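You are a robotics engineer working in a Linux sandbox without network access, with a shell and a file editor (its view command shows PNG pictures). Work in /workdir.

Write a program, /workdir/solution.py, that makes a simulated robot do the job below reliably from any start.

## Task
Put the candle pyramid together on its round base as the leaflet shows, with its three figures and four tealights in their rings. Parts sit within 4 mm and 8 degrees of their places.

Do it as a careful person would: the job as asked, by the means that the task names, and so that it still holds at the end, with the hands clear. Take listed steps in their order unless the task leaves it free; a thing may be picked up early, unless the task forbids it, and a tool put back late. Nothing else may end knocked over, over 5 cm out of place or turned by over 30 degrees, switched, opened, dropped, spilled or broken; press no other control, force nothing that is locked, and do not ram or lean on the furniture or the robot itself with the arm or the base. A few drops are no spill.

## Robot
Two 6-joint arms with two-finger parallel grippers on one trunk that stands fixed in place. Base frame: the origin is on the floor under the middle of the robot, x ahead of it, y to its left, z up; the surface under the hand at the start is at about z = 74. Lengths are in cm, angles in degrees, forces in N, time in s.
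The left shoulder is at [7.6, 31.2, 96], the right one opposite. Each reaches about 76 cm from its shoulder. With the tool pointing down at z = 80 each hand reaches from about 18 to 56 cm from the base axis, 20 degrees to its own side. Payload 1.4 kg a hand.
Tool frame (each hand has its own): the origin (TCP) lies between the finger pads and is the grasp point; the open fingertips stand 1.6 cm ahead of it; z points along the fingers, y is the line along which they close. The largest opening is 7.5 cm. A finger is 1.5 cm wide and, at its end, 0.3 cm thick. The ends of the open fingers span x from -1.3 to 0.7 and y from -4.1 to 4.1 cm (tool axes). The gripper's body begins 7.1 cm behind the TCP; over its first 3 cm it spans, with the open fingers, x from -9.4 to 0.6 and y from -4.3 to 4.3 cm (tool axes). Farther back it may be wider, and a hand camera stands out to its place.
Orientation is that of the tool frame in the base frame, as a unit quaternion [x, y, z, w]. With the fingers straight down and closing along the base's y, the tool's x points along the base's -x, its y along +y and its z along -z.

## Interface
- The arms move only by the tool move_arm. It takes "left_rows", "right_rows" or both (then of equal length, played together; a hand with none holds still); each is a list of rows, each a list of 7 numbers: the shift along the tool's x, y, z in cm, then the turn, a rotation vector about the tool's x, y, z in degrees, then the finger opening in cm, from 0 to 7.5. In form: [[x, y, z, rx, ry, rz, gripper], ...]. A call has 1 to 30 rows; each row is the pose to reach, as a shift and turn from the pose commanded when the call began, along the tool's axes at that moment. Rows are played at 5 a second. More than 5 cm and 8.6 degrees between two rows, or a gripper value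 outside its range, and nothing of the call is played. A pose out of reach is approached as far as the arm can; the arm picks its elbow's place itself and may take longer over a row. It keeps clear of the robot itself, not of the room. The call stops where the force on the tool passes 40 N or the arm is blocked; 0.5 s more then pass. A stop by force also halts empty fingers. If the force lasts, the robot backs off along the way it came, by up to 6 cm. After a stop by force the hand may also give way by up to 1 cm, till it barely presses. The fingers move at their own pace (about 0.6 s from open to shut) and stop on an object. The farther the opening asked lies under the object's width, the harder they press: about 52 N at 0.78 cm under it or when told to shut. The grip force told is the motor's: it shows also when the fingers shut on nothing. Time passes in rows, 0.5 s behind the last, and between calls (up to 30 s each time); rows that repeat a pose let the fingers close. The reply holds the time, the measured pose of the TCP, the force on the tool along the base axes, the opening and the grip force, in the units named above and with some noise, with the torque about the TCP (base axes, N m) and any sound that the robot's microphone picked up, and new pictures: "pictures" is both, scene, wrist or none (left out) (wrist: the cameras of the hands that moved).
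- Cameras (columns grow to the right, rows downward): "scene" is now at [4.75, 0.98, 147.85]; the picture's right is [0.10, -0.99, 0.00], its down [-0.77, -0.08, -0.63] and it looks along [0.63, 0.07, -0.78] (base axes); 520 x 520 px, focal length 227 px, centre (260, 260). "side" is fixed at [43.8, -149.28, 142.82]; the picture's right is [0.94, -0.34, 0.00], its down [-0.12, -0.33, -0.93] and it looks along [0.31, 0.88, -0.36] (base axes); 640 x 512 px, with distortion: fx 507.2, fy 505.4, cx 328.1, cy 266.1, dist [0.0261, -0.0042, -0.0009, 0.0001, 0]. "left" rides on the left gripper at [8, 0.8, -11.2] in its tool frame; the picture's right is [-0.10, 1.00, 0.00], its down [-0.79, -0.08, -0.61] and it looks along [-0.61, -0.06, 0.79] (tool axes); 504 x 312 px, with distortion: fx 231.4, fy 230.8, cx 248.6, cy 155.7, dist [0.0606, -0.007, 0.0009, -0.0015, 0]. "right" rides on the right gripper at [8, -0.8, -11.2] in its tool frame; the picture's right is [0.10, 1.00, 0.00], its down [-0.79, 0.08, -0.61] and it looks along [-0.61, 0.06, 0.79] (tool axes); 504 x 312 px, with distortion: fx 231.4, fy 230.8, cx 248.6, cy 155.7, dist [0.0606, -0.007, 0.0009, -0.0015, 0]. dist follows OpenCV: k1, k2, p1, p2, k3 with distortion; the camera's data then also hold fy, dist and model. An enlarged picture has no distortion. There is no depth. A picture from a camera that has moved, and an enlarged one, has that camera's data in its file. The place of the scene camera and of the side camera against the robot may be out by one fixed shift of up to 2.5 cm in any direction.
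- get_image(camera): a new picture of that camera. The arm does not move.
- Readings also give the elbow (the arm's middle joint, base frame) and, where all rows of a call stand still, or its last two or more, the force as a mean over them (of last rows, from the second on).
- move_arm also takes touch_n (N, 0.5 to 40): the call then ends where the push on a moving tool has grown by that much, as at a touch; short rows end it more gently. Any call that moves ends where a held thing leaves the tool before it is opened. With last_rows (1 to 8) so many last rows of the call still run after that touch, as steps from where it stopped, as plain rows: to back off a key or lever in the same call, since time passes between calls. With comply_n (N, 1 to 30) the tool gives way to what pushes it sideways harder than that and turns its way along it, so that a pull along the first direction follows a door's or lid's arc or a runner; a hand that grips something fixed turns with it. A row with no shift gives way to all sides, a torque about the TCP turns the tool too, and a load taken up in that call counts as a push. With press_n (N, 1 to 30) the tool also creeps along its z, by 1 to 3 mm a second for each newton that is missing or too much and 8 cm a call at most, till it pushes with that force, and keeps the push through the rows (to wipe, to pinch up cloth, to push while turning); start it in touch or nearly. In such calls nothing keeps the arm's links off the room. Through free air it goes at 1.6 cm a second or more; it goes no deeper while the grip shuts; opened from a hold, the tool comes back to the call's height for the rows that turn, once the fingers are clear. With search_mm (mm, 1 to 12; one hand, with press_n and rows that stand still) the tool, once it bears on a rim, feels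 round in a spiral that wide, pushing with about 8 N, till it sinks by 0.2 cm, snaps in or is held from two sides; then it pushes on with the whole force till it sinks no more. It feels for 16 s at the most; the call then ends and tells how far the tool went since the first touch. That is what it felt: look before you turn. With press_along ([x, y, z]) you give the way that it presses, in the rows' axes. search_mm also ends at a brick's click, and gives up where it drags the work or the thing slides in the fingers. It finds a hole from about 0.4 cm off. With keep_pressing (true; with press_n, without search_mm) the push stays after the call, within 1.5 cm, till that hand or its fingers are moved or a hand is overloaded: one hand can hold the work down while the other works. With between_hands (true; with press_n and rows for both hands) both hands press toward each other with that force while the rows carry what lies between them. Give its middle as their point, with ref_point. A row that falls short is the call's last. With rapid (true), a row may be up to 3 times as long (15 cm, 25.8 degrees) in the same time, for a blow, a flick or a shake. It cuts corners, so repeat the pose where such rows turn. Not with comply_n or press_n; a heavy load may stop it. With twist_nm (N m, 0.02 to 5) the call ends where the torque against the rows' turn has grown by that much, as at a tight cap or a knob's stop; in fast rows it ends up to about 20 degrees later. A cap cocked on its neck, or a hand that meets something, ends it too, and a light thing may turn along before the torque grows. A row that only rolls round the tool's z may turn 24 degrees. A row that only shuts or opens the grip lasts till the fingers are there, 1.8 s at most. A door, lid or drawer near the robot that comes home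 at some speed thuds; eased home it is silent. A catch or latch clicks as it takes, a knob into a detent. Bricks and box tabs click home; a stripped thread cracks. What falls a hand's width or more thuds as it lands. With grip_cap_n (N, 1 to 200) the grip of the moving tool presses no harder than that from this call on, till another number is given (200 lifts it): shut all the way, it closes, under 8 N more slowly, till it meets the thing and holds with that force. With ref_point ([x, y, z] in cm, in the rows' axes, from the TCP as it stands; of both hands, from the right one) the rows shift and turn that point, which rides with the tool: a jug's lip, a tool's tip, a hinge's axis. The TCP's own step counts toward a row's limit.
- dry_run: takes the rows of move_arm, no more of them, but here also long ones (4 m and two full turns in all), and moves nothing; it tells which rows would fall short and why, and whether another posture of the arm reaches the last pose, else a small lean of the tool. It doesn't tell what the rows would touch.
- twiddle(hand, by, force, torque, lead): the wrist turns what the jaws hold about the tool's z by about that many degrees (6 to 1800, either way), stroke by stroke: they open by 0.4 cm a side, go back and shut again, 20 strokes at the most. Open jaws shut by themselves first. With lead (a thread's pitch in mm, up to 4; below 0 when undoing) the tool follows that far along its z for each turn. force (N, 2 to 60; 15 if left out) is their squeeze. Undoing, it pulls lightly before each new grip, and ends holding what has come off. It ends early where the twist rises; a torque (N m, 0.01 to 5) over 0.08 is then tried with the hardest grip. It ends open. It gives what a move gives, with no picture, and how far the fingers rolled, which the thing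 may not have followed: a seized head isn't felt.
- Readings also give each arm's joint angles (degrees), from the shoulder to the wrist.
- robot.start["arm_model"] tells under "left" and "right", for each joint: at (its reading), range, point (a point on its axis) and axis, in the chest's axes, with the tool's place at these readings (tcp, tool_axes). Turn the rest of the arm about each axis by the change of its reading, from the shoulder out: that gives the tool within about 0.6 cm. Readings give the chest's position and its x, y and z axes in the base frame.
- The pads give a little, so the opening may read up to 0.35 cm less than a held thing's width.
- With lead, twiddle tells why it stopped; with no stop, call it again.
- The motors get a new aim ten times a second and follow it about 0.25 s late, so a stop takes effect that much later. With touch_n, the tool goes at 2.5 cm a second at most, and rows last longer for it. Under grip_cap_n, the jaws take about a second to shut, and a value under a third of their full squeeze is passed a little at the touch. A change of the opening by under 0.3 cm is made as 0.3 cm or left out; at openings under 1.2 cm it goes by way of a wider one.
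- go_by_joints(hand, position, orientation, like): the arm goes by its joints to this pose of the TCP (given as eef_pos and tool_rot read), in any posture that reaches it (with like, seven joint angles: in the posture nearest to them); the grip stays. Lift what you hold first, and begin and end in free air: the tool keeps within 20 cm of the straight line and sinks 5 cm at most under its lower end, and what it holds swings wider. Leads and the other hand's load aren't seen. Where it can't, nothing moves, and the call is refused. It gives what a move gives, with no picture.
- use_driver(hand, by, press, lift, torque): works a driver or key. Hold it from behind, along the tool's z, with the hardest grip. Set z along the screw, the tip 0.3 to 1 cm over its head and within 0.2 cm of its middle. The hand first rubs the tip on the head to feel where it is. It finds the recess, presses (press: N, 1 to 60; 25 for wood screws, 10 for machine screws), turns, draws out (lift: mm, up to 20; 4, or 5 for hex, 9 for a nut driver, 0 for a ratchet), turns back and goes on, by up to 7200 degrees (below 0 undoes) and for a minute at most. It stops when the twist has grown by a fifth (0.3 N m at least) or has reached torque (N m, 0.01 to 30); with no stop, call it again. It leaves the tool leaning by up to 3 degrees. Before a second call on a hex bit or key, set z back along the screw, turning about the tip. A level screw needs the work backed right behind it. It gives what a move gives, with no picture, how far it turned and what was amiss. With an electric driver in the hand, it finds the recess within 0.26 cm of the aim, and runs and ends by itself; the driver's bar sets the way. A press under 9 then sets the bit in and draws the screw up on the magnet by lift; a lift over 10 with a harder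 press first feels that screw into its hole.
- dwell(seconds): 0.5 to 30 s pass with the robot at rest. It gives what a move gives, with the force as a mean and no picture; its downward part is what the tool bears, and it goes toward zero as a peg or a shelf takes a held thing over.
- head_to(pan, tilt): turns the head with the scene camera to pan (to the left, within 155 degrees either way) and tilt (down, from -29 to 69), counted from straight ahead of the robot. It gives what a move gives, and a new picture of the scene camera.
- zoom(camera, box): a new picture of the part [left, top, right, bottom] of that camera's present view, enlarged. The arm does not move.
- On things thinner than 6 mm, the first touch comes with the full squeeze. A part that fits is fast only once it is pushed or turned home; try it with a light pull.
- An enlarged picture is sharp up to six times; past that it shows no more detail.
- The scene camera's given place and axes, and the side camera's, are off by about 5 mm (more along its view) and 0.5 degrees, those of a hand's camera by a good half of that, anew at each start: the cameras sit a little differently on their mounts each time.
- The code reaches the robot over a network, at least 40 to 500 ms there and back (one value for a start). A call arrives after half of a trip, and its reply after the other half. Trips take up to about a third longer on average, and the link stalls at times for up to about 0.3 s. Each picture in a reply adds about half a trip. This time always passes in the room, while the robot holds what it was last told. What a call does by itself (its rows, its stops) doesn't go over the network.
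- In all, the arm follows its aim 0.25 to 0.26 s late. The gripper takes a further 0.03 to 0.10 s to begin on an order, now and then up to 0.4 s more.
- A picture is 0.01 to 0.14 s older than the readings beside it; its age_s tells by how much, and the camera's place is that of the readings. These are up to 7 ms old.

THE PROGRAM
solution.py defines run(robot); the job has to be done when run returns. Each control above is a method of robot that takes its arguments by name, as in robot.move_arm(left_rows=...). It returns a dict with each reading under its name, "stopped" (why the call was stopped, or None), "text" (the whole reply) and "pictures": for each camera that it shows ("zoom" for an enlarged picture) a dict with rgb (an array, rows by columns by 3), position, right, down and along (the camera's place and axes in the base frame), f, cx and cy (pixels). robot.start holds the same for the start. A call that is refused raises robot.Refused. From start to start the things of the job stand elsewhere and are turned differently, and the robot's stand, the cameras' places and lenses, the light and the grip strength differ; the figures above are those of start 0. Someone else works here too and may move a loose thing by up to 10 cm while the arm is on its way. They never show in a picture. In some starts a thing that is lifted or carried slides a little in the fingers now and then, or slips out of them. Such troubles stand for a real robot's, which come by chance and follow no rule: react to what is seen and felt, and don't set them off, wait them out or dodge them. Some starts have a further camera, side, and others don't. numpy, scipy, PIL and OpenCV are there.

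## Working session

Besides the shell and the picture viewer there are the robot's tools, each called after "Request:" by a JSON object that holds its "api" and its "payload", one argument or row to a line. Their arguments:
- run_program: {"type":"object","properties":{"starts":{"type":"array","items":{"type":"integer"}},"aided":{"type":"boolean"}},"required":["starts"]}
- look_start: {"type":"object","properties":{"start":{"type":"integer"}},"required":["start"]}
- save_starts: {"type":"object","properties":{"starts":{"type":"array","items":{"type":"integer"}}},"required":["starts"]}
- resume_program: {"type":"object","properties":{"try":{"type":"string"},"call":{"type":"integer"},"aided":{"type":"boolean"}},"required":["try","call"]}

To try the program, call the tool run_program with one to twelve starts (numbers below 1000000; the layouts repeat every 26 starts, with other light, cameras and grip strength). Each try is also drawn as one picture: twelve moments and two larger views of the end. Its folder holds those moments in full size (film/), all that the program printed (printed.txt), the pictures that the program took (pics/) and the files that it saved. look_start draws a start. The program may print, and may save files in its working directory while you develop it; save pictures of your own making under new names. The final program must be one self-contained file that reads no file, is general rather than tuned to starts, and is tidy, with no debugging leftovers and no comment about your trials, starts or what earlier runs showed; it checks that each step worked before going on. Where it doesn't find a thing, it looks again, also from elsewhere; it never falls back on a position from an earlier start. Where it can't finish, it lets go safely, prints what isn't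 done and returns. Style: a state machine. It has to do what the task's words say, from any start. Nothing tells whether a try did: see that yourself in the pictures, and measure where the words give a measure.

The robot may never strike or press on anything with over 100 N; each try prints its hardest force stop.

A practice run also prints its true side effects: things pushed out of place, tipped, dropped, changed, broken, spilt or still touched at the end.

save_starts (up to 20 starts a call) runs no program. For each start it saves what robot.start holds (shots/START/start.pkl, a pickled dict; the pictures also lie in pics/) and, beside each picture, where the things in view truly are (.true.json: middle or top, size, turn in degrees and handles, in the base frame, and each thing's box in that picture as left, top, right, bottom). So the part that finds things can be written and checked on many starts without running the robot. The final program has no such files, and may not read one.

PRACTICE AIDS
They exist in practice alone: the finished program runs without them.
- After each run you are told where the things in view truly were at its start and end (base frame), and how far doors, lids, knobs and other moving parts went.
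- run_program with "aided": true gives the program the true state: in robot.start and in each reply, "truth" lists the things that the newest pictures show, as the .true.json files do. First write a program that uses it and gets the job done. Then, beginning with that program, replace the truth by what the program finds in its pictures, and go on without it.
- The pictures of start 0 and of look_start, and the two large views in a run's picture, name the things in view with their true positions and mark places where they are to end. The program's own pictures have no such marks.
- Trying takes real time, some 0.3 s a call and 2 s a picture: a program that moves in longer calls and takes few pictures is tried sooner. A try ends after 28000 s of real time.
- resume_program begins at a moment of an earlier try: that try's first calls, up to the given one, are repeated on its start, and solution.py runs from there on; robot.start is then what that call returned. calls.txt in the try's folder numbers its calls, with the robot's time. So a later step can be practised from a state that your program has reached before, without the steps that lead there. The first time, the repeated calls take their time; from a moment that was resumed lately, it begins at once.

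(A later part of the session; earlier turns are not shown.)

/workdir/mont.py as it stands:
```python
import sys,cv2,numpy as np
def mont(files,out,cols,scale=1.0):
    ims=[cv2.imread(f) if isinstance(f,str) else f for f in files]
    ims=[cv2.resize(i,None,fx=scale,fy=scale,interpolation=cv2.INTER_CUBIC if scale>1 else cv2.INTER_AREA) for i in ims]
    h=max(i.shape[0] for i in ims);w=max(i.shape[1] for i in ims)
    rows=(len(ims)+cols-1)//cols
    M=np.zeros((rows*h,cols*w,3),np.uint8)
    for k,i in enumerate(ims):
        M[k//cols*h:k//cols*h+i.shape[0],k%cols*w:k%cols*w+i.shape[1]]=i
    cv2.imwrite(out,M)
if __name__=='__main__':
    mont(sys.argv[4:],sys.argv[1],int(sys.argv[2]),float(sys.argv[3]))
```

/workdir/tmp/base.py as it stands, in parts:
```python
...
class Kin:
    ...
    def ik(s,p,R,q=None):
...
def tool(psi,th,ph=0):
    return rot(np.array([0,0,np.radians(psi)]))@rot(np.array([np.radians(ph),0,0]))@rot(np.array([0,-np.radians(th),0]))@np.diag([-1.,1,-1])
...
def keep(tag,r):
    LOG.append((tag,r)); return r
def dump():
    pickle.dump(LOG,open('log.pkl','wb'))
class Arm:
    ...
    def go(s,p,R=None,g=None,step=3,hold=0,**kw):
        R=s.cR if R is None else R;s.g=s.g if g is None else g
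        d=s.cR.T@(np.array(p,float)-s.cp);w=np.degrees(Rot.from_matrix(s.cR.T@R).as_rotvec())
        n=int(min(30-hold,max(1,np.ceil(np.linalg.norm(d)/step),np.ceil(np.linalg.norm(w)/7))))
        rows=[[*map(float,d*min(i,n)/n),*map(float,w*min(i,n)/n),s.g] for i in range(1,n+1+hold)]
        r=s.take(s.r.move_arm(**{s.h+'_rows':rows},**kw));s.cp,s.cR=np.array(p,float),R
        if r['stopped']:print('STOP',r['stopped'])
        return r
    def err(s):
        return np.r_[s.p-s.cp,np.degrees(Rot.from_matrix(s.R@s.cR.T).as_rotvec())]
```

View /workdir/tmp/a.png

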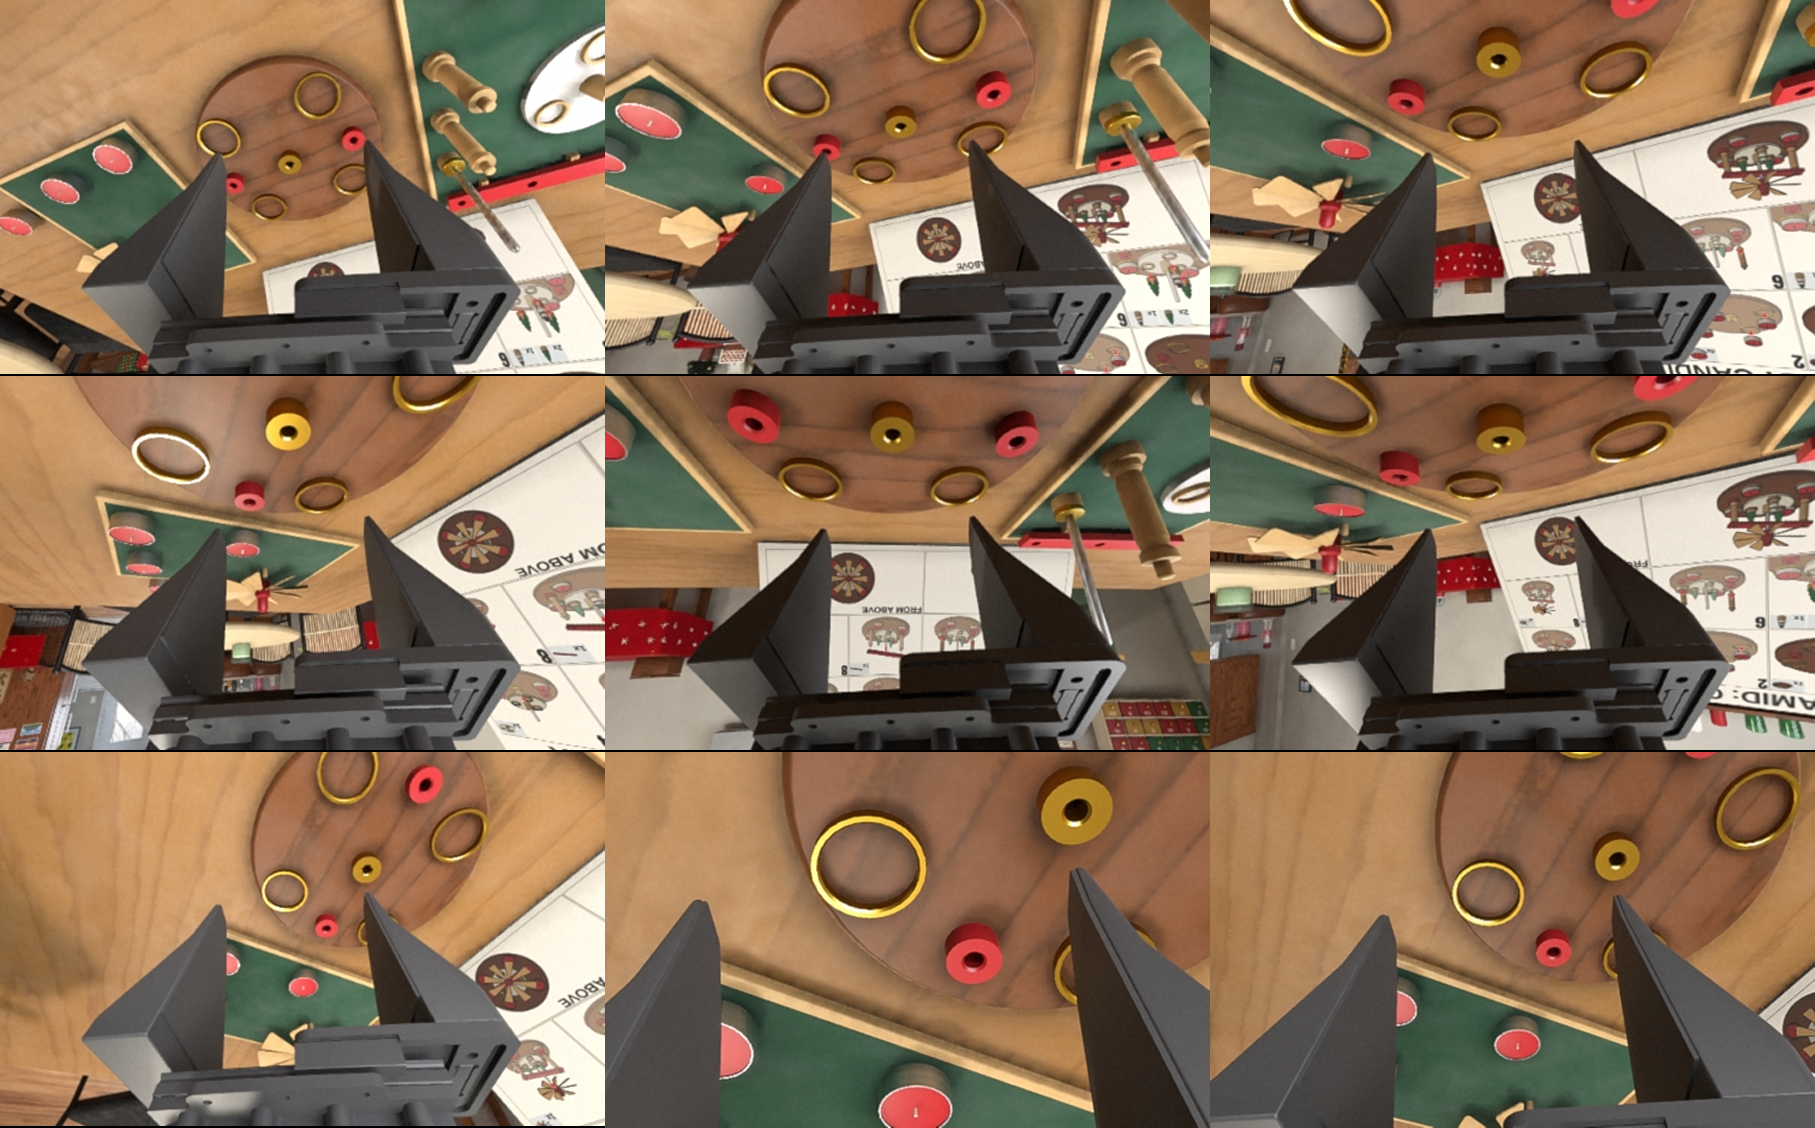

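View /workdir/tmp/b.png

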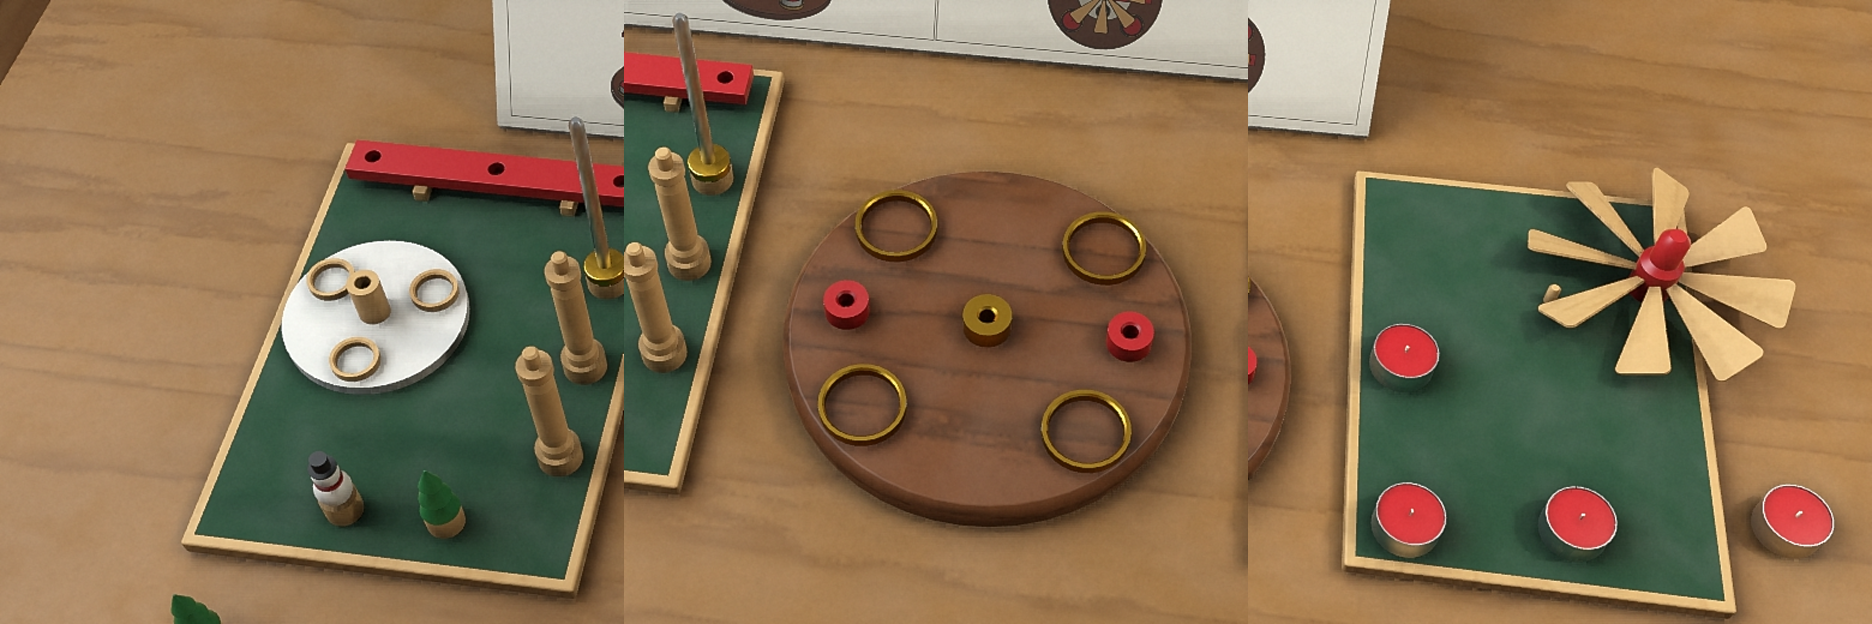

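```bash
cd /workdir; cat > src/a_geom.py <<'E'
import cv2
import numpy as np
from scipy.spatial.transform import Rotation

UP = np.array([0.0, 0.0, 1.0])


# ---------------------------------------------------------------- geometry

def norm(v):
    return float(np.linalg.norm(v))


def unit(v):
    return np.asarray(v, float) / (np.linalg.norm(v, axis=-1, keepdims=True) + 1e-12)


def rot(vector):
    return cv2.Rodrigues(np.asarray(vector, float))[0]


def rotvec(matrix):
    return Rotation.from_matrix(matrix).as_rotvec()


def spin(degrees):
    return rot(UP * np.radians(degrees))


def pose(place=(0, 0, 0), turn=None):
    frame = np.eye(4)
    frame[:3, 3] = place
    if turn is not None:
        frame[:3, :3] = turn
    return frame


def inv(frame):
    return pose(-frame[:3, :3].T @ frame[:3, 3], frame[:3, :3].T)


def apply(frame, points):
    return np.asarray(points, float) @ frame[:3, :3].T + frame[:3, 3]


def twist(six):
    return pose(six[:3], rot(six[3:6]))


def untwist(frame):
    return np.r_[frame[:3, 3], rotvec(frame[:3, :3])]


def shifted(frame, by):
    return pose(frame[:3, 3] + by, frame[:3, :3])


def orthogonal(matrix):
    u, _, v = np.linalg.svd(matrix)
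    return u @ v


def swing(a, b):
    """The shortest rotation that takes direction a to direction b."""
    a, b = unit(a), unit(b)
    return rot(unit(np.cross(a, b)) * np.arctan2(norm(np.cross(a, b)), a @ b))


def angle(a, b=UP):
    return float(np.degrees(np.arccos(np.clip(unit(a) @ unit(b), -1, 1))))


def heading(v):
    return float(np.degrees(np.arctan2(v[1], v[0])))


def wrap(degrees, period=360.0):
    return (degrees + period / 2) % period - period / 2


def tool_turn(azimuth, lean):
    """Fingers leaning forward from straight down, closing along a level line."""
    return spin(azimuth) @ rot([0, -np.radians(lean), 0]) @ np.diag([-1.0, 1.0, -1.0])
E
cat > src/b_vision.py <<'E'


# ---------------------------------------------------------------- pictures

class View:
    """A picture with its lens, and the camera's pose as the robot reads it."""

    def __init__(self, picture):
        self.rgb = cv2.GaussianBlur(np.asarray(picture["rgb"], np.float32), (0, 0), 0.7)
        axes = np.array([picture["right"], picture["down"], picture["along"]], float)
        self.read = pose(picture["position"], orthogonal(axes.T))
        self.focal = np.array([picture["f"], picture.get("fy", picture["f"])], float)
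        self.centre = np.array([picture["cx"], picture["cy"]], float) - 0.5
        self.dist = np.array(picture.get("dist", np.zeros(5)), float)
        self.size = np.array(self.rgb.shape[1::-1])

    def project(self, points):
        """Pixels of points given in the camera's frame."""
        depth = np.maximum(points[..., 2], 0.5)
        x, y = np.clip(points[..., 0] / depth, -2, 2), np.clip(points[..., 1] / depth, -2, 2)
        k1, k2, p1, p2, k3 = self.dist
        r2 = np.minimum(x * x + y * y, 3.0)
        radial = 1 + r2 * (k1 + r2 * (k2 + r2 * k3))
        return np.stack([x * radial + 2 * p1 * x * y + p2 * (r2 + 2 * x * x),
                         y * radial + 2 * p2 * x * y + p1 * (r2 + 2 * y * y)], -1) * self.focal + self.centre

    def rays(self, pixels):
        """Directions, in the camera's frame, of the rays through pixels."""
        pixels = np.asarray(pixels, float)
        rays = np.concatenate([(pixels - self.centre) / self.focal, np.ones(pixels.shape[:-1] + (1,))], -1)
        for _ in range(6 if self.dist.any() else 0):
            rays[..., :2] += 0.9 * (pixels - self.project(rays)) / self.focal
        return rays

    def inside(self, pixels, margin=2):
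        return np.all((pixels >= margin) & (pixels < self.size - 1 - margin), -1)

    def colours(self, pixels):
        grid = np.asarray(pixels, np.float32).reshape(len(pixels), -1, 2)
        found = cv2.remap(self.rgb, grid, None, cv2.INTER_LINEAR, borderMode=cv2.BORDER_REPLICATE)
        return found.reshape(np.shape(pixels)[:-1] + (3,))
E
cat > tmp/dev.py <<'E'
import sys,glob,pickle,json,time
sys.path.insert(0,'/workdir')
from mont import mont
for f in sorted(glob.glob('/workdir/src/[a-x]_*.py')):
    exec(compile(open(f).read(),f,'exec'))
np.set_printoptions(precision=2,suppress=True,linewidth=200)
def pics(run):
    return [(tag,k,p,r) for tag,r in pickle.load(open(glob.glob(f'/workdir/runs/{run}*/log.pkl')[0],'rb')) for k,p in r.get('pictures',{}).items()]
E
cat > tmp/t1.py <<'E'
exec(open('/workdir/tmp/dev.py').read())
P=pics('003')
v=View(P[2][2])
def bp(u,z):
    d=v.read[:3,:3]@v.rays([u])[0];c=v.read[:3,3];return c+d*(z-c[2])/d[2]
s=1.2
for n,u,z in(('boss',(987,313),77),('sl',(846,300),77),('sr',(1131,331),77),('r1',(896,223),76),('r2',(1104,245),76),('r3',(862,402),76),('r4',(1086,427),76),('far',(990,172),75.6),('l',(786,330),75.6),('r',(1191,350),75.6),('near',(985,511),75.6)):
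    print(n,bp(((u[0]-624)/s,u[1]/s),z))
print([ (p[0],p[1],p[2]['position']) for p in P[:2]])
E
python3 tmp/t1.py; python3 -c "
import cv2
i=cv2.imread('/workdir/runs/003_start0/film.png');print(i.shape)"
```

```text
boss [50.9   5.08 77.  ]
sl [50.67 12.72 77.  ]
sr [50.83 -2.65 77.  ]
r1 [56.94 10.99 76.  ]
r2 [57.05 -0.8  76.  ]
r3 [45.07 10.94 76.  ]
r4 [45.22 -0.82 76.  ]
far [61.68  6.19 75.6 ]
l [49.2  15.84 75.6 ]
r [51.   -6.02 75.6 ]
near [39.88  3.78 75.6 ]
[('head', 'scene', array([  4.  ,   1.22, 147.05])), ('sz', 'zoom', array([  4.  ,   1.22, 147.05]))]
(1000, 1280, 3)
```

View /workdir/runs/003_start0/film.png

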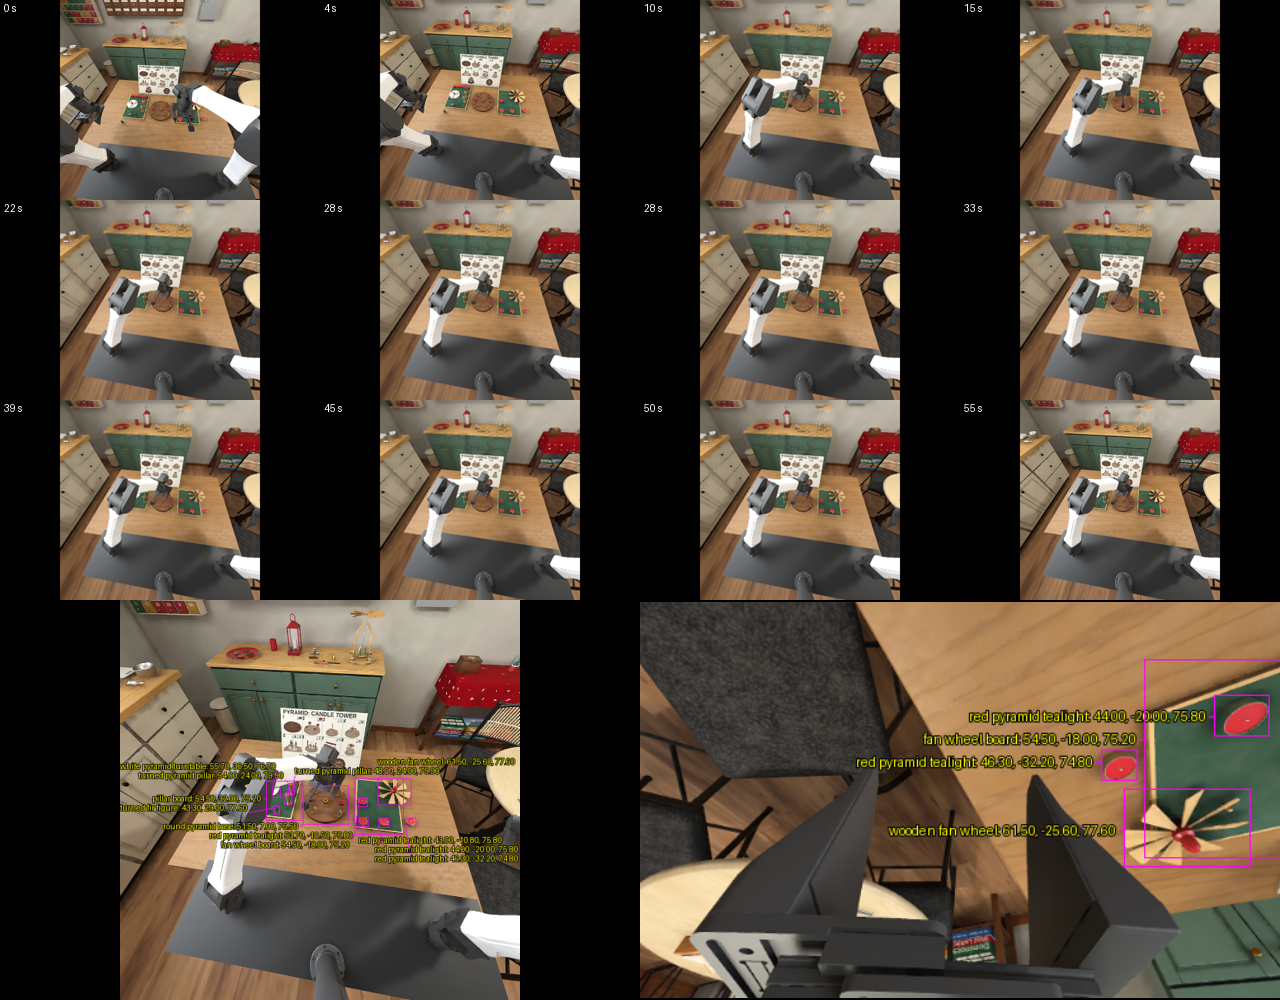

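```bash
cd /workdir; cat > src/c_shape.py <<'E'


# ---------------------------------------------------------------- shapes and their edges

# A material is told by which way the logarithm of red, green and blue changes into it.
PLAIN, BRASS, RED, GREEN, LIGHT, WOOD, DARK = range(7)
CUES = np.array([[0, 0, 0], [0.2, 1.0, -1.0], [1.0, -0.8, -0.2], [-0.9, 1.0, -0.1],
                 [0.1, 0.3, 0.6], [0, 0, 0], [-0.4, -0.3, -0.3]])


class Shape:
    """A rigid thing made of turned and flat surfaces."""

    def __init__(self, pitch=0.12):
        self.pitch = pitch
        self.cones = np.zeros((0, 7))
        self.triangles = np.zeros((0, 3, 3))
        self.creases = np.zeros((0, 20))

    def _crease(self, points, tangent, normal_a, normal_b, into_a, into_b, cue_a, cue_b):
        columns = [np.broadcast_to(c, points.shape) for c in (points, tangent, normal_a, normal_b, into_a, into_b)]
        self.creases = np.vstack([self.creases, np.hstack(columns + [np.tile([cue_a, cue_b], (len(points), 1))])])

    def turned(self, profile, cue=PLAIN, at=(0.0, 0.0), pitch=None):
        """Adds a turned body; the profile runs outward at the foot, up, and inward at the top."""
        cues = [p[2] if len(p) > 2 else cue for p in profile]
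        profile = np.array([p[:2] for p in profile], float)
        steps = unit(np.diff(profile, axis=0))
        rows = [[*at, *profile[i], *profile[i + 1], cues[i]] for i in range(len(steps))]
        self.cones = np.vstack([self.cones, rows])
        for i in range(0 if np.allclose(profile[0], profile[-1]) else 1, len(steps)):
            (radius, height), before, after = profile[i], steps[i - 1], steps[i]
            cue_before = cues[(i - 1) % len(steps)]
            if radius < 0.05 or (before @ after > 0.93 and cue_before == cues[i]):
                continue
            turn = np.linspace(0, 2 * np.pi, 8 * int(1.5 + 0.785 * radius / (pitch or self.pitch)), endpoint=False)
            out = np.stack([np.cos(turn), np.sin(turn), 0 * turn], 1)
            self._crease(out * radius + [*at, height], np.cross(UP, out),
                         out * before[1] - UP * before[0], out * after[1] - UP * after[0],
                         -out * before[0] - UP * before[1], out * after[0] + UP * after[1], cue_before, cues[i])
        return self

    def line(self, start, end, normal_a, normal_b, into_a, into_b, cue_a, cue_b, pitch=None):
        start, end = np.array(start, float), np.array(end, float)
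        count = int(1.3 + norm(end - start) / (pitch or 2 * self.pitch))
        share = (np.arange(count)[:, None] + 0.5) / count
        self._crease(start + share * (end - start), unit(end - start), normal_a, normal_b, into_a, into_b, cue_a, cue_b)
        return self

    def slab(self, outline, thickness, cue=PLAIN, frame=np.eye(4), pitch=None, edges=True):
        """Adds a prism over a convex outline that runs counterclockwise in the frame's floor."""
        foot = apply(frame, [[x, y, 0] for x, y in outline])
        up = frame[:3, 2]
        top = foot + up * thickness
        along = unit(np.roll(foot, -1, 0) - foot)
        out = np.cross(along, up)
        faces = [[level[0], level[i], level[i + 1]] for level in (foot, top) for i in range(1, len(foot) - 1)]
        for i in range(len(foot)):
            j = (i + 1) % len(foot)
            faces += [[foot[i], foot[j], top[j]], [foot[i], top[j], top[i]]]
            if edges:
                self.line(top[i], top[j], up, out[i], -out[i], -up, cue, cue, pitch)
                self.line(foot[i], foot[j], -up, out[i], -out[i], up, cue, cue, pitch)
                self.line(foot[j], top[j], out[i], out[j], -along[i], along[j], cue, cue, pitch)
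        self.triangles = np.vstack([self.triangles, faces])
        return self

    def edges(self, eye):
        """Rows of point, tangent, way into the material and cue for the edges that face an eye."""
        c = self.creases
        sight = unit(eye - c[:, :3])
        a, b = np.sum(c[:, 6:9] * sight, 1), np.sum(c[:, 9:12] * sight, 1)
        same = (a > 0) & (b > 0) & (c[:, 18] == c[:, 19])
        use_a = (a > 0) & ((b <= 0) | CUES[c[:, 18].astype(int)].any(1))
        rows = [np.column_stack([c[:, :6], np.where(use_a[:, None], c[:, 12:15], c[:, 15:18]),
                                 np.where(same, PLAIN, np.where(use_a, c[:, 18], c[:, 19])),
                                 ~same, (a > 0) | (b > 0)])]
        for x, y, r0, z0, r1, z1, cue in self.cones:
            if z1 - z0 < 0.04:
                continue
            away = eye[:2] - (x, y)
            cosine = (r0 + (r1 - r0) * (eye[2] - z0) / (z1 - z0)) / (norm(away) + 1e-9)
            count = int(1.3 + (z1 - z0) / self.pitch)
            share = (np.arange(count)[:, None] + 0.5) / count
            for side in (-1, 1):
                turn = np.arctan2(away[1], away[0]) + side * np.arccos(np.clip(cosine, -1, 1))
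                out = np.array([np.cos(turn), np.sin(turn), 0])
                low, high = out * r0 + (x, y, z0), out * r1 + (x, y, z1)
                rest = [*unit(high - low), *-out, cue, 1, abs(cosine) < 0.98]
                rows.append(np.hstack([low + share * (high - low), np.tile(rest, (count, 1))]))
        return np.vstack(rows)

    def hides(self, eye, points):
        """Which points the shape hides from an eye, all in the shape's frame."""
        ray = points - eye
        limit = (1 - 0.07 / np.linalg.norm(ray, axis=1))[:, None]
        hidden = np.zeros(len(points), bool)
        with np.errstate(all="ignore"):
            if len(self.cones):
                x, y, r0, z0, r1, z1, _ = self.cones.T
                ex, ey, (dx, dy, dz) = eye[0] - x, eye[1] - y, ray.T[:, :, None]
                flat = np.abs(z1 - z0) < 1e-6
                t = (z0 - eye[2]) / dz
                radius = np.hypot(ex + t * dx, ey + t * dy)
                hidden |= np.any(flat & (t > 0) & (t < limit) & ((radius - r0) * (radius - r1) < 0), 1)
                slope = (r1 - r0) / (z1 - z0)
                start = r0 + slope * (eye[2] - z0)
                a = dx * dx + dy * dy - (slope * dz) ** 2
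                b = ex * dx + ey * dy - start * slope * dz
                root = np.sqrt(b * b - a * (ex * ex + ey * ey - start * start))
                for t in ((-b - root) / a, (-b + root) / a):
                    z = eye[2] + t * dz
                    hidden |= np.any(~flat & (t > 0) & (t < limit) & ((z - z0) * (z - z1) < 0), 1)
            if len(self.triangles):
                corner = eye - self.triangles[:, 0]
                e1, e2 = (self.triangles[:, k] - self.triangles[:, 0] for k in (1, 2))
                normal = np.cross(e2, e1)
                det = ray @ normal.T
                u, v = ray @ np.cross(e2, corner).T / det, ray @ np.cross(corner, e1).T / det
                t = -np.sum(corner * normal, 1) / det
                hidden |= np.any((u >= 0) & (v >= 0) & (u + v <= 1) & (t > 0) & (t < limit), 1)
        return hidden
E
cat > src/d_fit.py <<'E'


# ---------------------------------------------------------------- fitting shapes to pictures

class Sight:
    """One shape in one picture; place gives its pose in the camera's frame from the unknowns."""

    def __init__(self, view, shape, place, blockers=()):
        self.view, self.shape, self.place, self.blockers = view, shape, place, blockers

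    def sample(self, x):
        """Picks the edge points that the camera should see."""
        frame = self.place(x)
        eye = inv(frame)[:3, 3]
        edges = self.shape.edges(eye)
        self.chosen = np.flatnonzero(edges[:, 11] > 0)
        points = apply(frame, edges[self.chosen, :3])
        self.chosen = self.chosen[self.view.inside(self.view.project(points)) & (points[:, 2] > 3)]
        self.chosen = self.chosen[::1 + len(self.chosen) // 2500]
        self.chosen = self.chosen[~self.shape.hides(eye, edges[self.chosen, :3])]
        self.in_frame = len(self.chosen)
        for shape, place in self.blockers:
            local = inv(place(x))
            self.chosen = self.chosen[~shape.hides(local[:3, 3], apply(local @ frame, edges[self.chosen, :3]))]
        edges = edges[self.chosen]
        self.points, self.cue, self.outline = edges[:, :3], edges[:, 9].astype(int), edges[:, 10] > 0
        self.pixels = self.view.project(apply(frame, self.points))
        along = self.view.project(apply(frame, self.points + 0.01 * edges[:, 3:6])) - self.pixels
        inward = self.view.project(apply(frame, self.points + 0.01 * edges[:, 6:9])) - self.pixels
        self.normal = unit(along[:, ::-1] * (1, -1))
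        self.normal *= np.where(np.sum(self.normal * inward, 1) > 0, -1, 1)[:, None]
        self.weight = np.where(self.outline, 1.0, 0.5) * np.clip(np.linalg.norm(along, axis=1) * 50 * self.shape.pitch, 0.05, 1)

    def search(self, reach):
        """Lists the colour edges that cross each point's normal within reach pixels."""
        offsets = np.arange(-int(reach) - 3, int(reach) + 4, dtype=float)
        self.offsets, self.strength = np.zeros((2, len(self.points), len(offsets) - 4))
        if not len(self.points):
            return
        line = self.pixels[:, None] + offsets[:, None] * self.normal[:, None]
        sideways = self.normal[:, None, ::-1] * (1, -1)
        colour = sum(self.view.colours(line + k * sideways) for k in (-1, 0, 1)) / 3
        slope = np.linalg.norm(colour[:, 2:] - colour[:, :-2], axis=2)
        before, here, after = slope[:, :-2], slope[:, 1:-1], slope[:, 2:]
        peak = (here >= before) & (here > after)
        self.offsets = offsets[2:-2] + np.where(peak, 0.5 * (before - after) / np.minimum(before + after - 2 * here, -1e-6), 0)
        logs = np.log(colour + 12)
        step = logs[:, :-4] - logs[:, 4:]
        told = np.einsum("nkc,nc->nk", step, CUES[self.cue])
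        size = np.linalg.norm(step, axis=2)
        strength = np.where(CUES[self.cue].any(1)[:, None], np.maximum(told, 0.3 * np.minimum(size, 0.5)), np.minimum(size, 0.6))
        self.strength = peak * strength ** 2 / (strength ** 2 + 0.2 ** 2) * self.view.inside(line[:, 2:-2], 1)

    def shift(self, x):
        return np.sum((self.view.project(apply(self.place(x), self.points)) - self.pixels) * self.normal, 1)

    def match(self, x, blur):
        """Each point's distance to the edge that it most likely is, and the trust in that."""
        gaps = self.offsets - self.shift(x)[:, None]
        odds = self.strength * np.exp(-0.5 * (gaps / blur) ** 2)
        total = odds.sum(1)
        return np.sum(odds * gaps, 1) / (total + 1e-9), total / (total + 0.15)

    def support(self, x, blur=1.0):
        """The share of the shape's visible edges that the picture bears out."""
        self.sample(x)
        self.search(4)
        odds = np.max(self.strength * np.exp(-0.5 * (self.offsets / blur) ** 2), 1)
        return float(np.sum(self.weight * np.minimum(odds / 0.5, 1)) / (np.sum(self.weight) + 3))


def jacobian(function, x):
    here = function(x)
    return here, np.stack([(function(x + 1e-4 * e) - here) / 1e-4 for e in np.eye(len(x))], 1)


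def fit(sights, x, prior, blurs=(6, 3.5, 2, 1.2, 0.8)):
    """Moves the unknowns x till the edges lie on the pictures; returns them with their covariance."""
    x = np.array(x, float)
    for blur in blurs:
        slopes = []
        for sight in sights:
            sight.sample(x)
            sight.search(3 * blur + 2)
            slopes.append(jacobian(sight.shift, x)[1])
        for _ in range(8):
            off, slope = jacobian(prior, x)
            information, pull = slope.T @ slope, -slope.T @ off
            for sight, slope in zip(sights, slopes):
                gap, trust = sight.match(x, blur)
                weight = trust * sight.weight / (2.0 * blur) ** 2
                information = information + slope.T @ (slope * weight[:, None])
                pull = pull + slope.T @ (weight * gap)
            x = x + 1.4 * np.linalg.solve(information, pull)
    return x, np.linalg.inv(information)


def best_shift(sights, x, reach):
    """The shift in pixels, within reach, at which a picture shows the shapes' edges best."""
    view = sights[0].view
    step = max(1.0, reach / 14)
    logs = cv2.GaussianBlur(np.log(view.rgb + 12), (0, 0), step * 0.8)
    slope = np.dstack([cv2.Sobel(logs, -1, 1, 0), cv2.Sobel(logs, -1, 0, 1)]) * (step / 4)
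    grid = np.mgrid[-reach:reach + 0.1:step, -reach:reach + 0.1:step].reshape(2, -1).T
    grid = grid[np.linalg.norm(grid, axis=1) <= reach]
    score = np.zeros(len(grid))
    for sight in sights:
        sight.sample(x)
        every = slice(None, None, 1 + len(sight.points) // 400)
        spots = np.rint(sight.pixels[every, None] + grid).astype(int)
        seen = slope[np.clip(spots[..., 1], 0, view.size[1] - 1), np.clip(spots[..., 0], 0, view.size[0] - 1)]
        normal, cues = sight.normal[every], CUES[sight.cue[every]]
        change = -seen[..., :3] * normal[:, None, :1] - seen[..., 3:] * normal[:, None, 1:]
        size = np.linalg.norm(change, axis=2)
        strength = np.where(cues.any(1)[:, None], np.maximum(np.einsum("nkc,nc->nk", change, cues), 0), 0.5 * size)
        score += every.step * sight.weight[every] @ (strength / (strength + 0.15) * view.inside(spots, 1))
    return grid[np.argmax(score * (1 - 0.1 * np.sum(grid ** 2, 1) / reach ** 2))]
E
cat >> tmp/dev.py <<'E'
def draw(view,sights,x,scale=2,base=None):
    im=base if base is not None else cv2.resize(np.clip(view.rgb,0,255).astype(np.uint8)[...,::-1],None,fx=scale,fy=scale,interpolation=cv2.INTER_CUBIC)
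    im=np.ascontiguousarray(im)
    for s in sights:
        s.sample(x);s.search(4)
        if not len(s.points):continue
        g,t=s.match(x,1.0)
        for p,tt in zip(s.pixels,t):
            q=np.rint((p+.5)*scale-.5).astype(int);cv2.circle(im,tuple(map(int,q)),0 if scale<2 else 1,(255,255,0) if tt>.5 else (255,0,255),-1)
    return im
E
cat > tmp/t2.py <<'E'
exec(open('/workdir/tmp/dev.py').read())
names='top ring_at ring_o ring_i ring_h sock_at sock_r sock_h boss_r boss_h hole cham'.split()
g0=np.array([1.6,5.87,2.35,2.08,.4,7.65,1.15,1.3,1.25,1.4,.42,.1])
def mk(g):
    top,ra,ro,ri,rh,sa,sr,sh,br,bh,ho,ch=g
    s=Shape().turned([(0,0),(11,0),(11,top),(0,top)],pitch=.5)
    for a in(-1,1):
        for b in(-1,1):
            s.turned([(ri,top),(ro,top),(ro,top+rh),(ri,top+rh),(ri,top)],BRASS,(a*ra,b*ra))
        s.turned([(0,top),(sr,top),(sr,top+sh),(ho+ch,top+sh),(ho,top+sh-ch),(ho,top+.2),(0,top+.2)],RED,(0,a*sa))
    s.turned([(0,top),(br,top),(br,top+bh),(ho+ch,top+bh),(ho,top+bh-ch),(ho,top+.2),(0,top+.2)],BRASS)
    return s
if __name__=='__main__':
    P=pics('003');B=pose([51.5,7,74]);S=mk(g0);ims=[]
    for tag,k,p,r in [P[2]]+P[4:13]:
        v=View(p);t=time.time()
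        s=Sight(v,S,lambda x:twist(x)@inv(v.read)@B)
        x=np.zeros(6)
        d=best_shift([s],x,30*v.focal[0]/231 if tag!='sz' else 60)
        x[3:5]=-d[1]/v.focal[0],d[0]/v.focal[0]
        x,C=fit([s],x,lambda x:x/[2,2,2,.1,.1,.1])
        cam=v.read@inv(twist(x))
        e=np.degrees(rotvec(cam[:3,:3]@v.read[:3,:3].T))
        tcp=np.array(r['left_eef_pos']);
        print(tag,d,'%.2f'%s.support(x),cam[:3,3]-v.read[:3,3],e,'tcp',apply(cam@inv(v.read),tcp)-tcp,np.sqrt(np.diag(C))[:3],'%.2f s'%(time.time()-t))
        ims.append(draw(v,[s],x))
    mont([ims[0][200:830],ims[2],ims[3],ims[8]],'/workdir/tmp/a.png',2,.9)
E
python3 tmp/t2.py
```

```text
Traceback (most recent call last):
  File "/workdir/tmp/t2.py", line 24, in <module>
    tcp=np.array(r['left_eef_pos']);
                 ~^^^^^^^^^^^^^^^^
KeyError: 'left_eef_pos'
```

View /workdir/tmp/a.png

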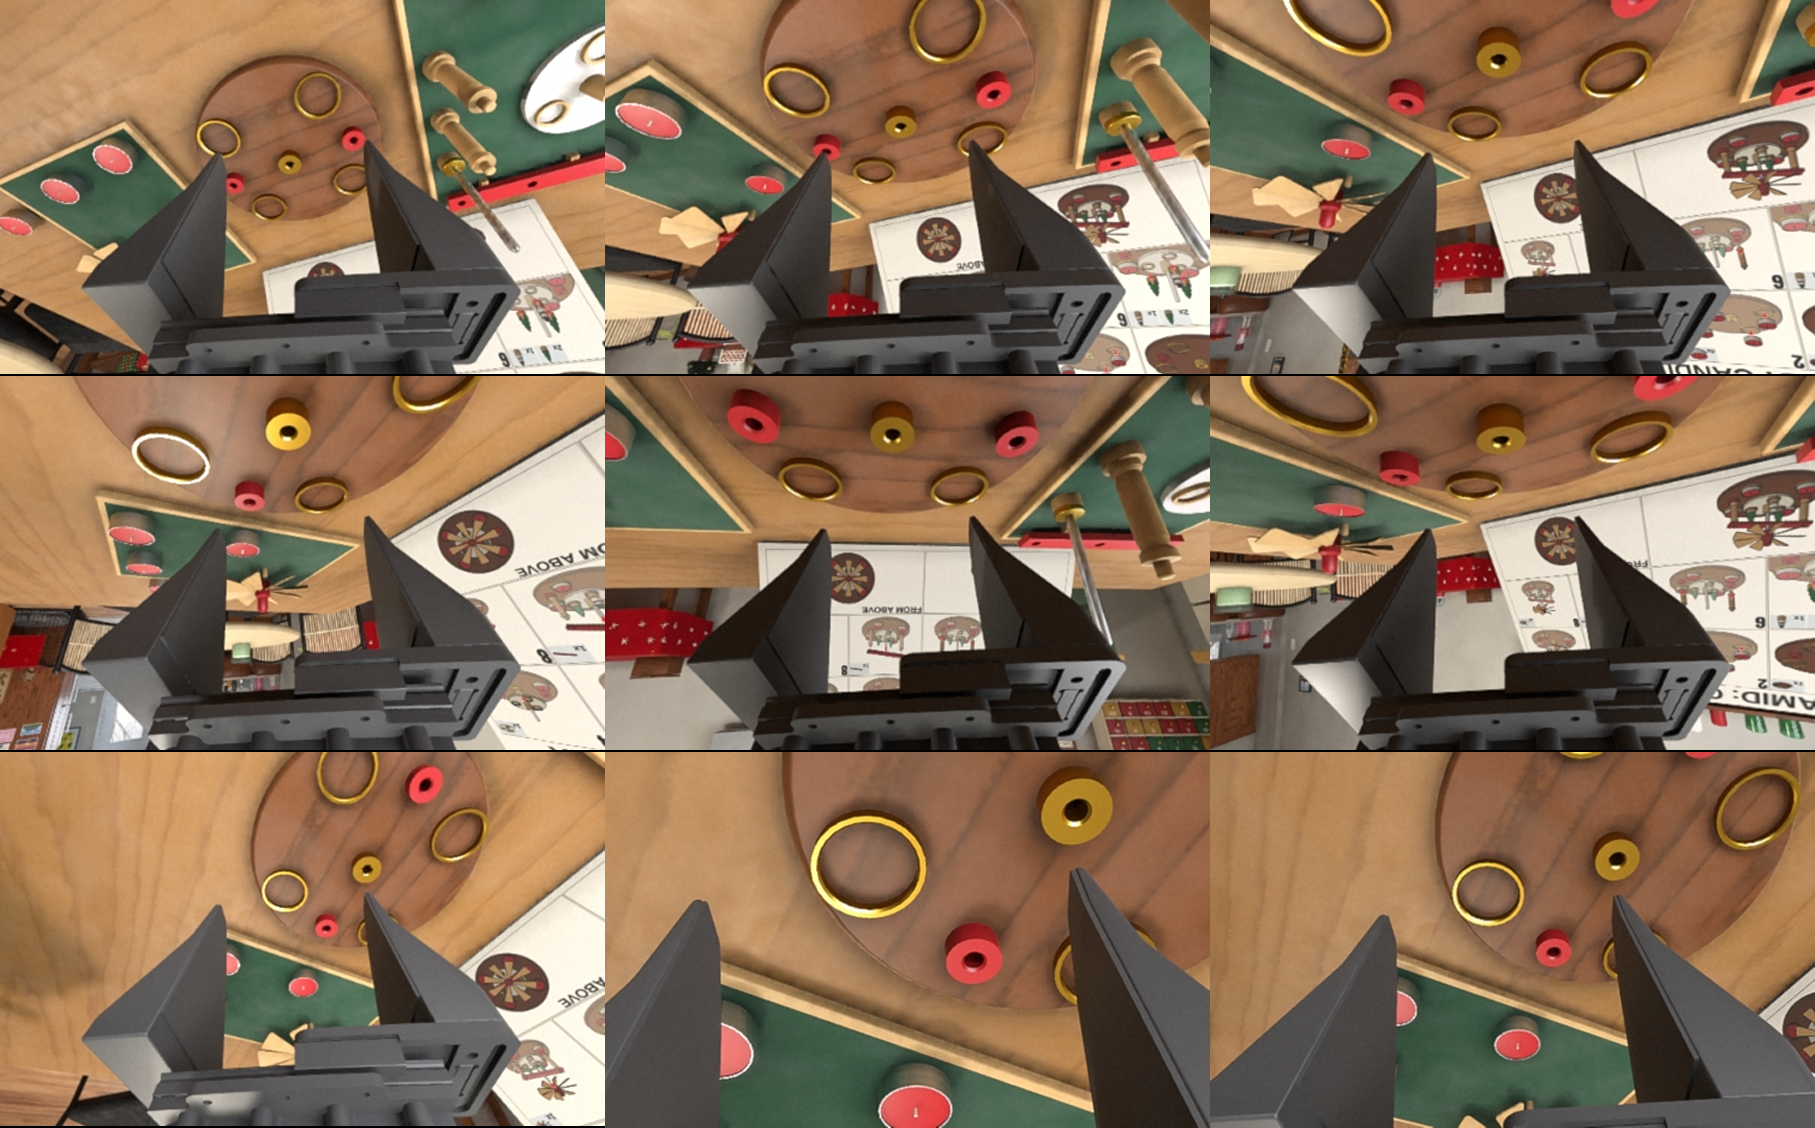

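```bash
cd /workdir; sed -i "s/tcp=np.array(r\['left_eef_pos'\]);/tcp=np.array(r.get('left_eef_pos',[43.82,7.06,90.26]))/" tmp/t2.py; python3 tmp/t2.py
```

```text
sz [30.    8.57] 0.75 [-0.22  1.75 -0.8 ] [ 0.26 -0.72 -0.19] tcp [ 0.51  1.88 -0.27] [0.16 0.15 0.06] 0.37 s
view [-2.15 -4.29] 0.85 [-0.96  0.12 -0.6 ] [-0.78 -3.07  1.48] tcp [-0.29  0.16 -0.14] [0.17 0.16 0.05] 0.34 s
view [-2.15 -2.15] 0.81 [-0.36  0.05 -0.09] [-0.54 -1.23  1.26] tcp [-0.1   0.2   0.18] [0.07 0.06 0.03] 0.29 s
view [ 0.   -4.29] 0.79 [-0.28 -0.03  0.33] [-0.62 -0.46  1.35] tcp [-0.1   0.17  0.48] [0.07 0.05 0.03] 0.23 s
view [-2.15 -2.15] 0.81 [-0.2   0.08  0.59] [ 0.34 -0.39  1.15] tcp [0.06 0.23 0.56] [0.07 0.06 0.03] 0.22 s
view [-2.15 -4.29] 0.81 [-0.07  0.24  0.1 ] [-1.01 -0.9   1.04] tcp [-0.01  0.38  0.27] [0.07 0.05 0.03] 0.22 s
view [-2.15 -2.15] 0.79 [-0.22  0.25  0.22] [-1.07 -0.23  0.57] tcp [-0.15  0.33  0.38] [0.05 0.03 0.02] 0.24 s
view [-4.29 -2.15] 0.78 [-0.79 -0.33 -0.34] [-0.18 -2.47  1.76] tcp [-0.09 -0.25 -0.16] [0.1  0.14 0.05] 0.31 s
z [-10.93  -5.47] 0.58 [ 0.08 -0.45  0.29] [ 0.77 -0.57  0.92] tcp [ 0.31 -0.24  0.23] [0.11 0.1  0.03] 0.23 s
z [-6.77 -3.38] 0.71 [-1.28  0.   -0.77] [-0.97 -3.28  2.01] tcp [-0.39 -0.05 -0.43] [0.11 0.1  0.04] 0.26 s
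```

```bash
cd /workdir; cat >> tmp/base.py <<'E'
def zoom_on(robot,cam,pic,p,rad,tag):
    c=np.array([pic['right'],pic['down'],pic['along']])@(np.array(p)-pic['position'])
    u=pic['f']*c[:2]/c[2];u=u*(1+.06*(u@u)/pic['f']**2*(cam!='scene'))+[pic['cx'],pic['cy']]
    h=max(26,pic['f']*(rad/c[2]+.03));w=h*(504/312 if cam!='scene' else 1)
    try: keep(tag,robot.zoom(camera=cam,box=[float(u[0]-w),float(u[1]-h),float(u[0]+w),float(u[1]+h)]))
    except robot.Refused as e: print('refused',tag,u,e)
E
cat tmp/base.py > solution.py; cat >> solution.py <<'E'
def run(robot):
    L,R=Arm(robot,'left'),Arm(robot,'right')
    def look(A,p,psi,th,things,tag):
        if p is not None:A.go(p,tool(psi,th))
        r=keep(tag,A.go(A.cp,pictures='wrist'));pic=r['pictures'][A.h]
        for n,q,rad in things:zoom_on(robot,A.h,pic,q,rad,tag+'_'+n)
    look(R,[36,-14,85],-10,35,[('tea',[43,-10.8,75.8],2),('fan',[61.5,-25.6,77.6],5)],'R1')
    R.go([45,-25,92],tool(0,20))
    look(R,[54,-23,84],-10,40,[('fan',[61.5,-25.6,78],3),('peg',[59.7,-19.5,76],2)],'R2')
    look(R,[50,-22,92],10,10,[('fan',[61.5,-25.6,78],6)],'R3')
    look(R,[42,0,84],40,30,[('boss',[51.5,7,76.5],1.5),('sock',[51.5,-.6,76.5],1.5),('ring',[45.6,1.1,76],2.5)],'R4')
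    R.go([28,-30,100],tool(0,10))
    L.go([32,36,90],tool(-10,20))
    look(L,[36,31,84],-10,35,[('snow',[43.3,34.5,77.6],3),('fir',[43.3,29,77.6],3),('table',[55.7,36.5,76.7],4)],'L1')
    look(L,[41,29,87],-40,35,[('pil',[48,24,80],5),('pilfoot',[48,24,77],2),('piltop',[48,24,83.5],2)],'L2')
    L.go([42,34,92],tool(-20,20))
    look(L,[54,31,90],-45,35,[('spin',[60,24,77],2),('spintop',[60,24,87],2),('beam',[66.3,32,76.5],4)],'L3')
    look(L,[50,36,88],0,10,[('table',[55.7,36.5,76.7],4.5),('beam',[66.3,32,76.5],6)],'L4')
    # spindle
    L.go([52,28,94],tool(-30,30),g=3);L.go([60,24,91]);L.go([60,24,85.5],step=1)
    r=keep('g',L.go(L.cp,g=0,hold=5,pictures='wrist'));print(r['left_finger_gap'],r['left_grasp_force'])
    L.go([60,24,88.5],step=.5);L.go([58,22,98]);keep('held',L.go([42,4,104],tool(-30,30),pictures='wrist'))
    look(R,[31,-9,102],50,45,[('spinfoot',[42,4,94.5],2),('spintop',[42,4,105],3)],'R5')
    R.go([28,-20,106],tool(50,45))
    look(R,[28,-14,109],50,45,[],'R6')
    R.go([28,-30,100],tool(0,10))
    L.go([34,8,95]);L.go([34,8,85]);L.go(L.cp,g=7.5,hold=2);L.go([34,8,96])
    L.go([44,27,94],tool(-30,30),g=4);L.go([48,24,88]);L.go([48,24,82.5],step=1)
    r=keep('g',L.go(L.cp,g=0,hold=5,pictures='wrist'));print(r['left_finger_gap'],r['left_grasp_force'])
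    L.go([48,24,85.5],step=.5);L.go([46,22,98]);keep('held',L.go([42,4,101],tool(-30,30),pictures='wrist'))
    look(R,[31,-9,102],50,45,[('pilfoot',[42,4,94.5],2)],'R7')
    R.go([28,-30,100],tool(0,10))
    L.go([34,-2,95]);L.go([34,-2,82]);L.go(L.cp,g=7.5,hold=2);L.go([34,-2,96])
    L.go([50,36,94],tool(10,30),g=4);L.go([55.7,36.5,83]);L.go([55.7,36.5,78.2],step=1)
    r=keep('g',L.go(L.cp,g=0,hold=5,pictures='wrist'));print(r['left_finger_gap'],r['left_grasp_force'])
    L.go([55.7,36.5,81],step=.5);L.go([52,36,98]);keep('held',L.go([42,4,104],tool(-30,30),pictures='wrist'))
    look(R,[31,-9,100],50,75,[('tableunder',[42,4,101],3)],'R8')
    R.go([28,-30,100],tool(0,10))
    L.go([34,20,95]);L.go([34,20,77.5]);L.go(L.cp,g=7.5,hold=2);L.go([30,25,98])
    R.go([55,-25,92],tool(0,35),g=4);R.go([61.5,-25.6,84]);R.go([61.5,-25.6,79.8],step=1)
    r=keep('g',R.go(R.cp,g=0,hold=5,pictures='wrist'));print(r['right_finger_gap'],r['right_grasp_force'])
    R.go([61.5,-25.6,83],step=.5);R.go([55,-25,95]);keep('held',R.go([42,-4,105],tool(30,35),pictures='wrist'))
    look(L,[31,9,100],-50,75,[('fanunder',[42,-4,101],3)],'L9')
    look(L,[30,10,104],-50,52,[('fanside',[42,-4,103],3)],'L10')
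    R.go([40,-30,100])
    L.go([45,10,97],tool(-25,30));L.go([51.5,7,90])
    def show(t):
        print(t,L.err(),np.degrees(L.q-L.k.ik(L.cp,L.cR,L.q)[0]),L.last['left_force'])
    show('a')
    for i in range(6):L.go(L.cp);show('same')
    for i in range(8):L.go(L.cp+[0,0,-.1]);show('down')
    dump()
E
```

```text
(no output)
```

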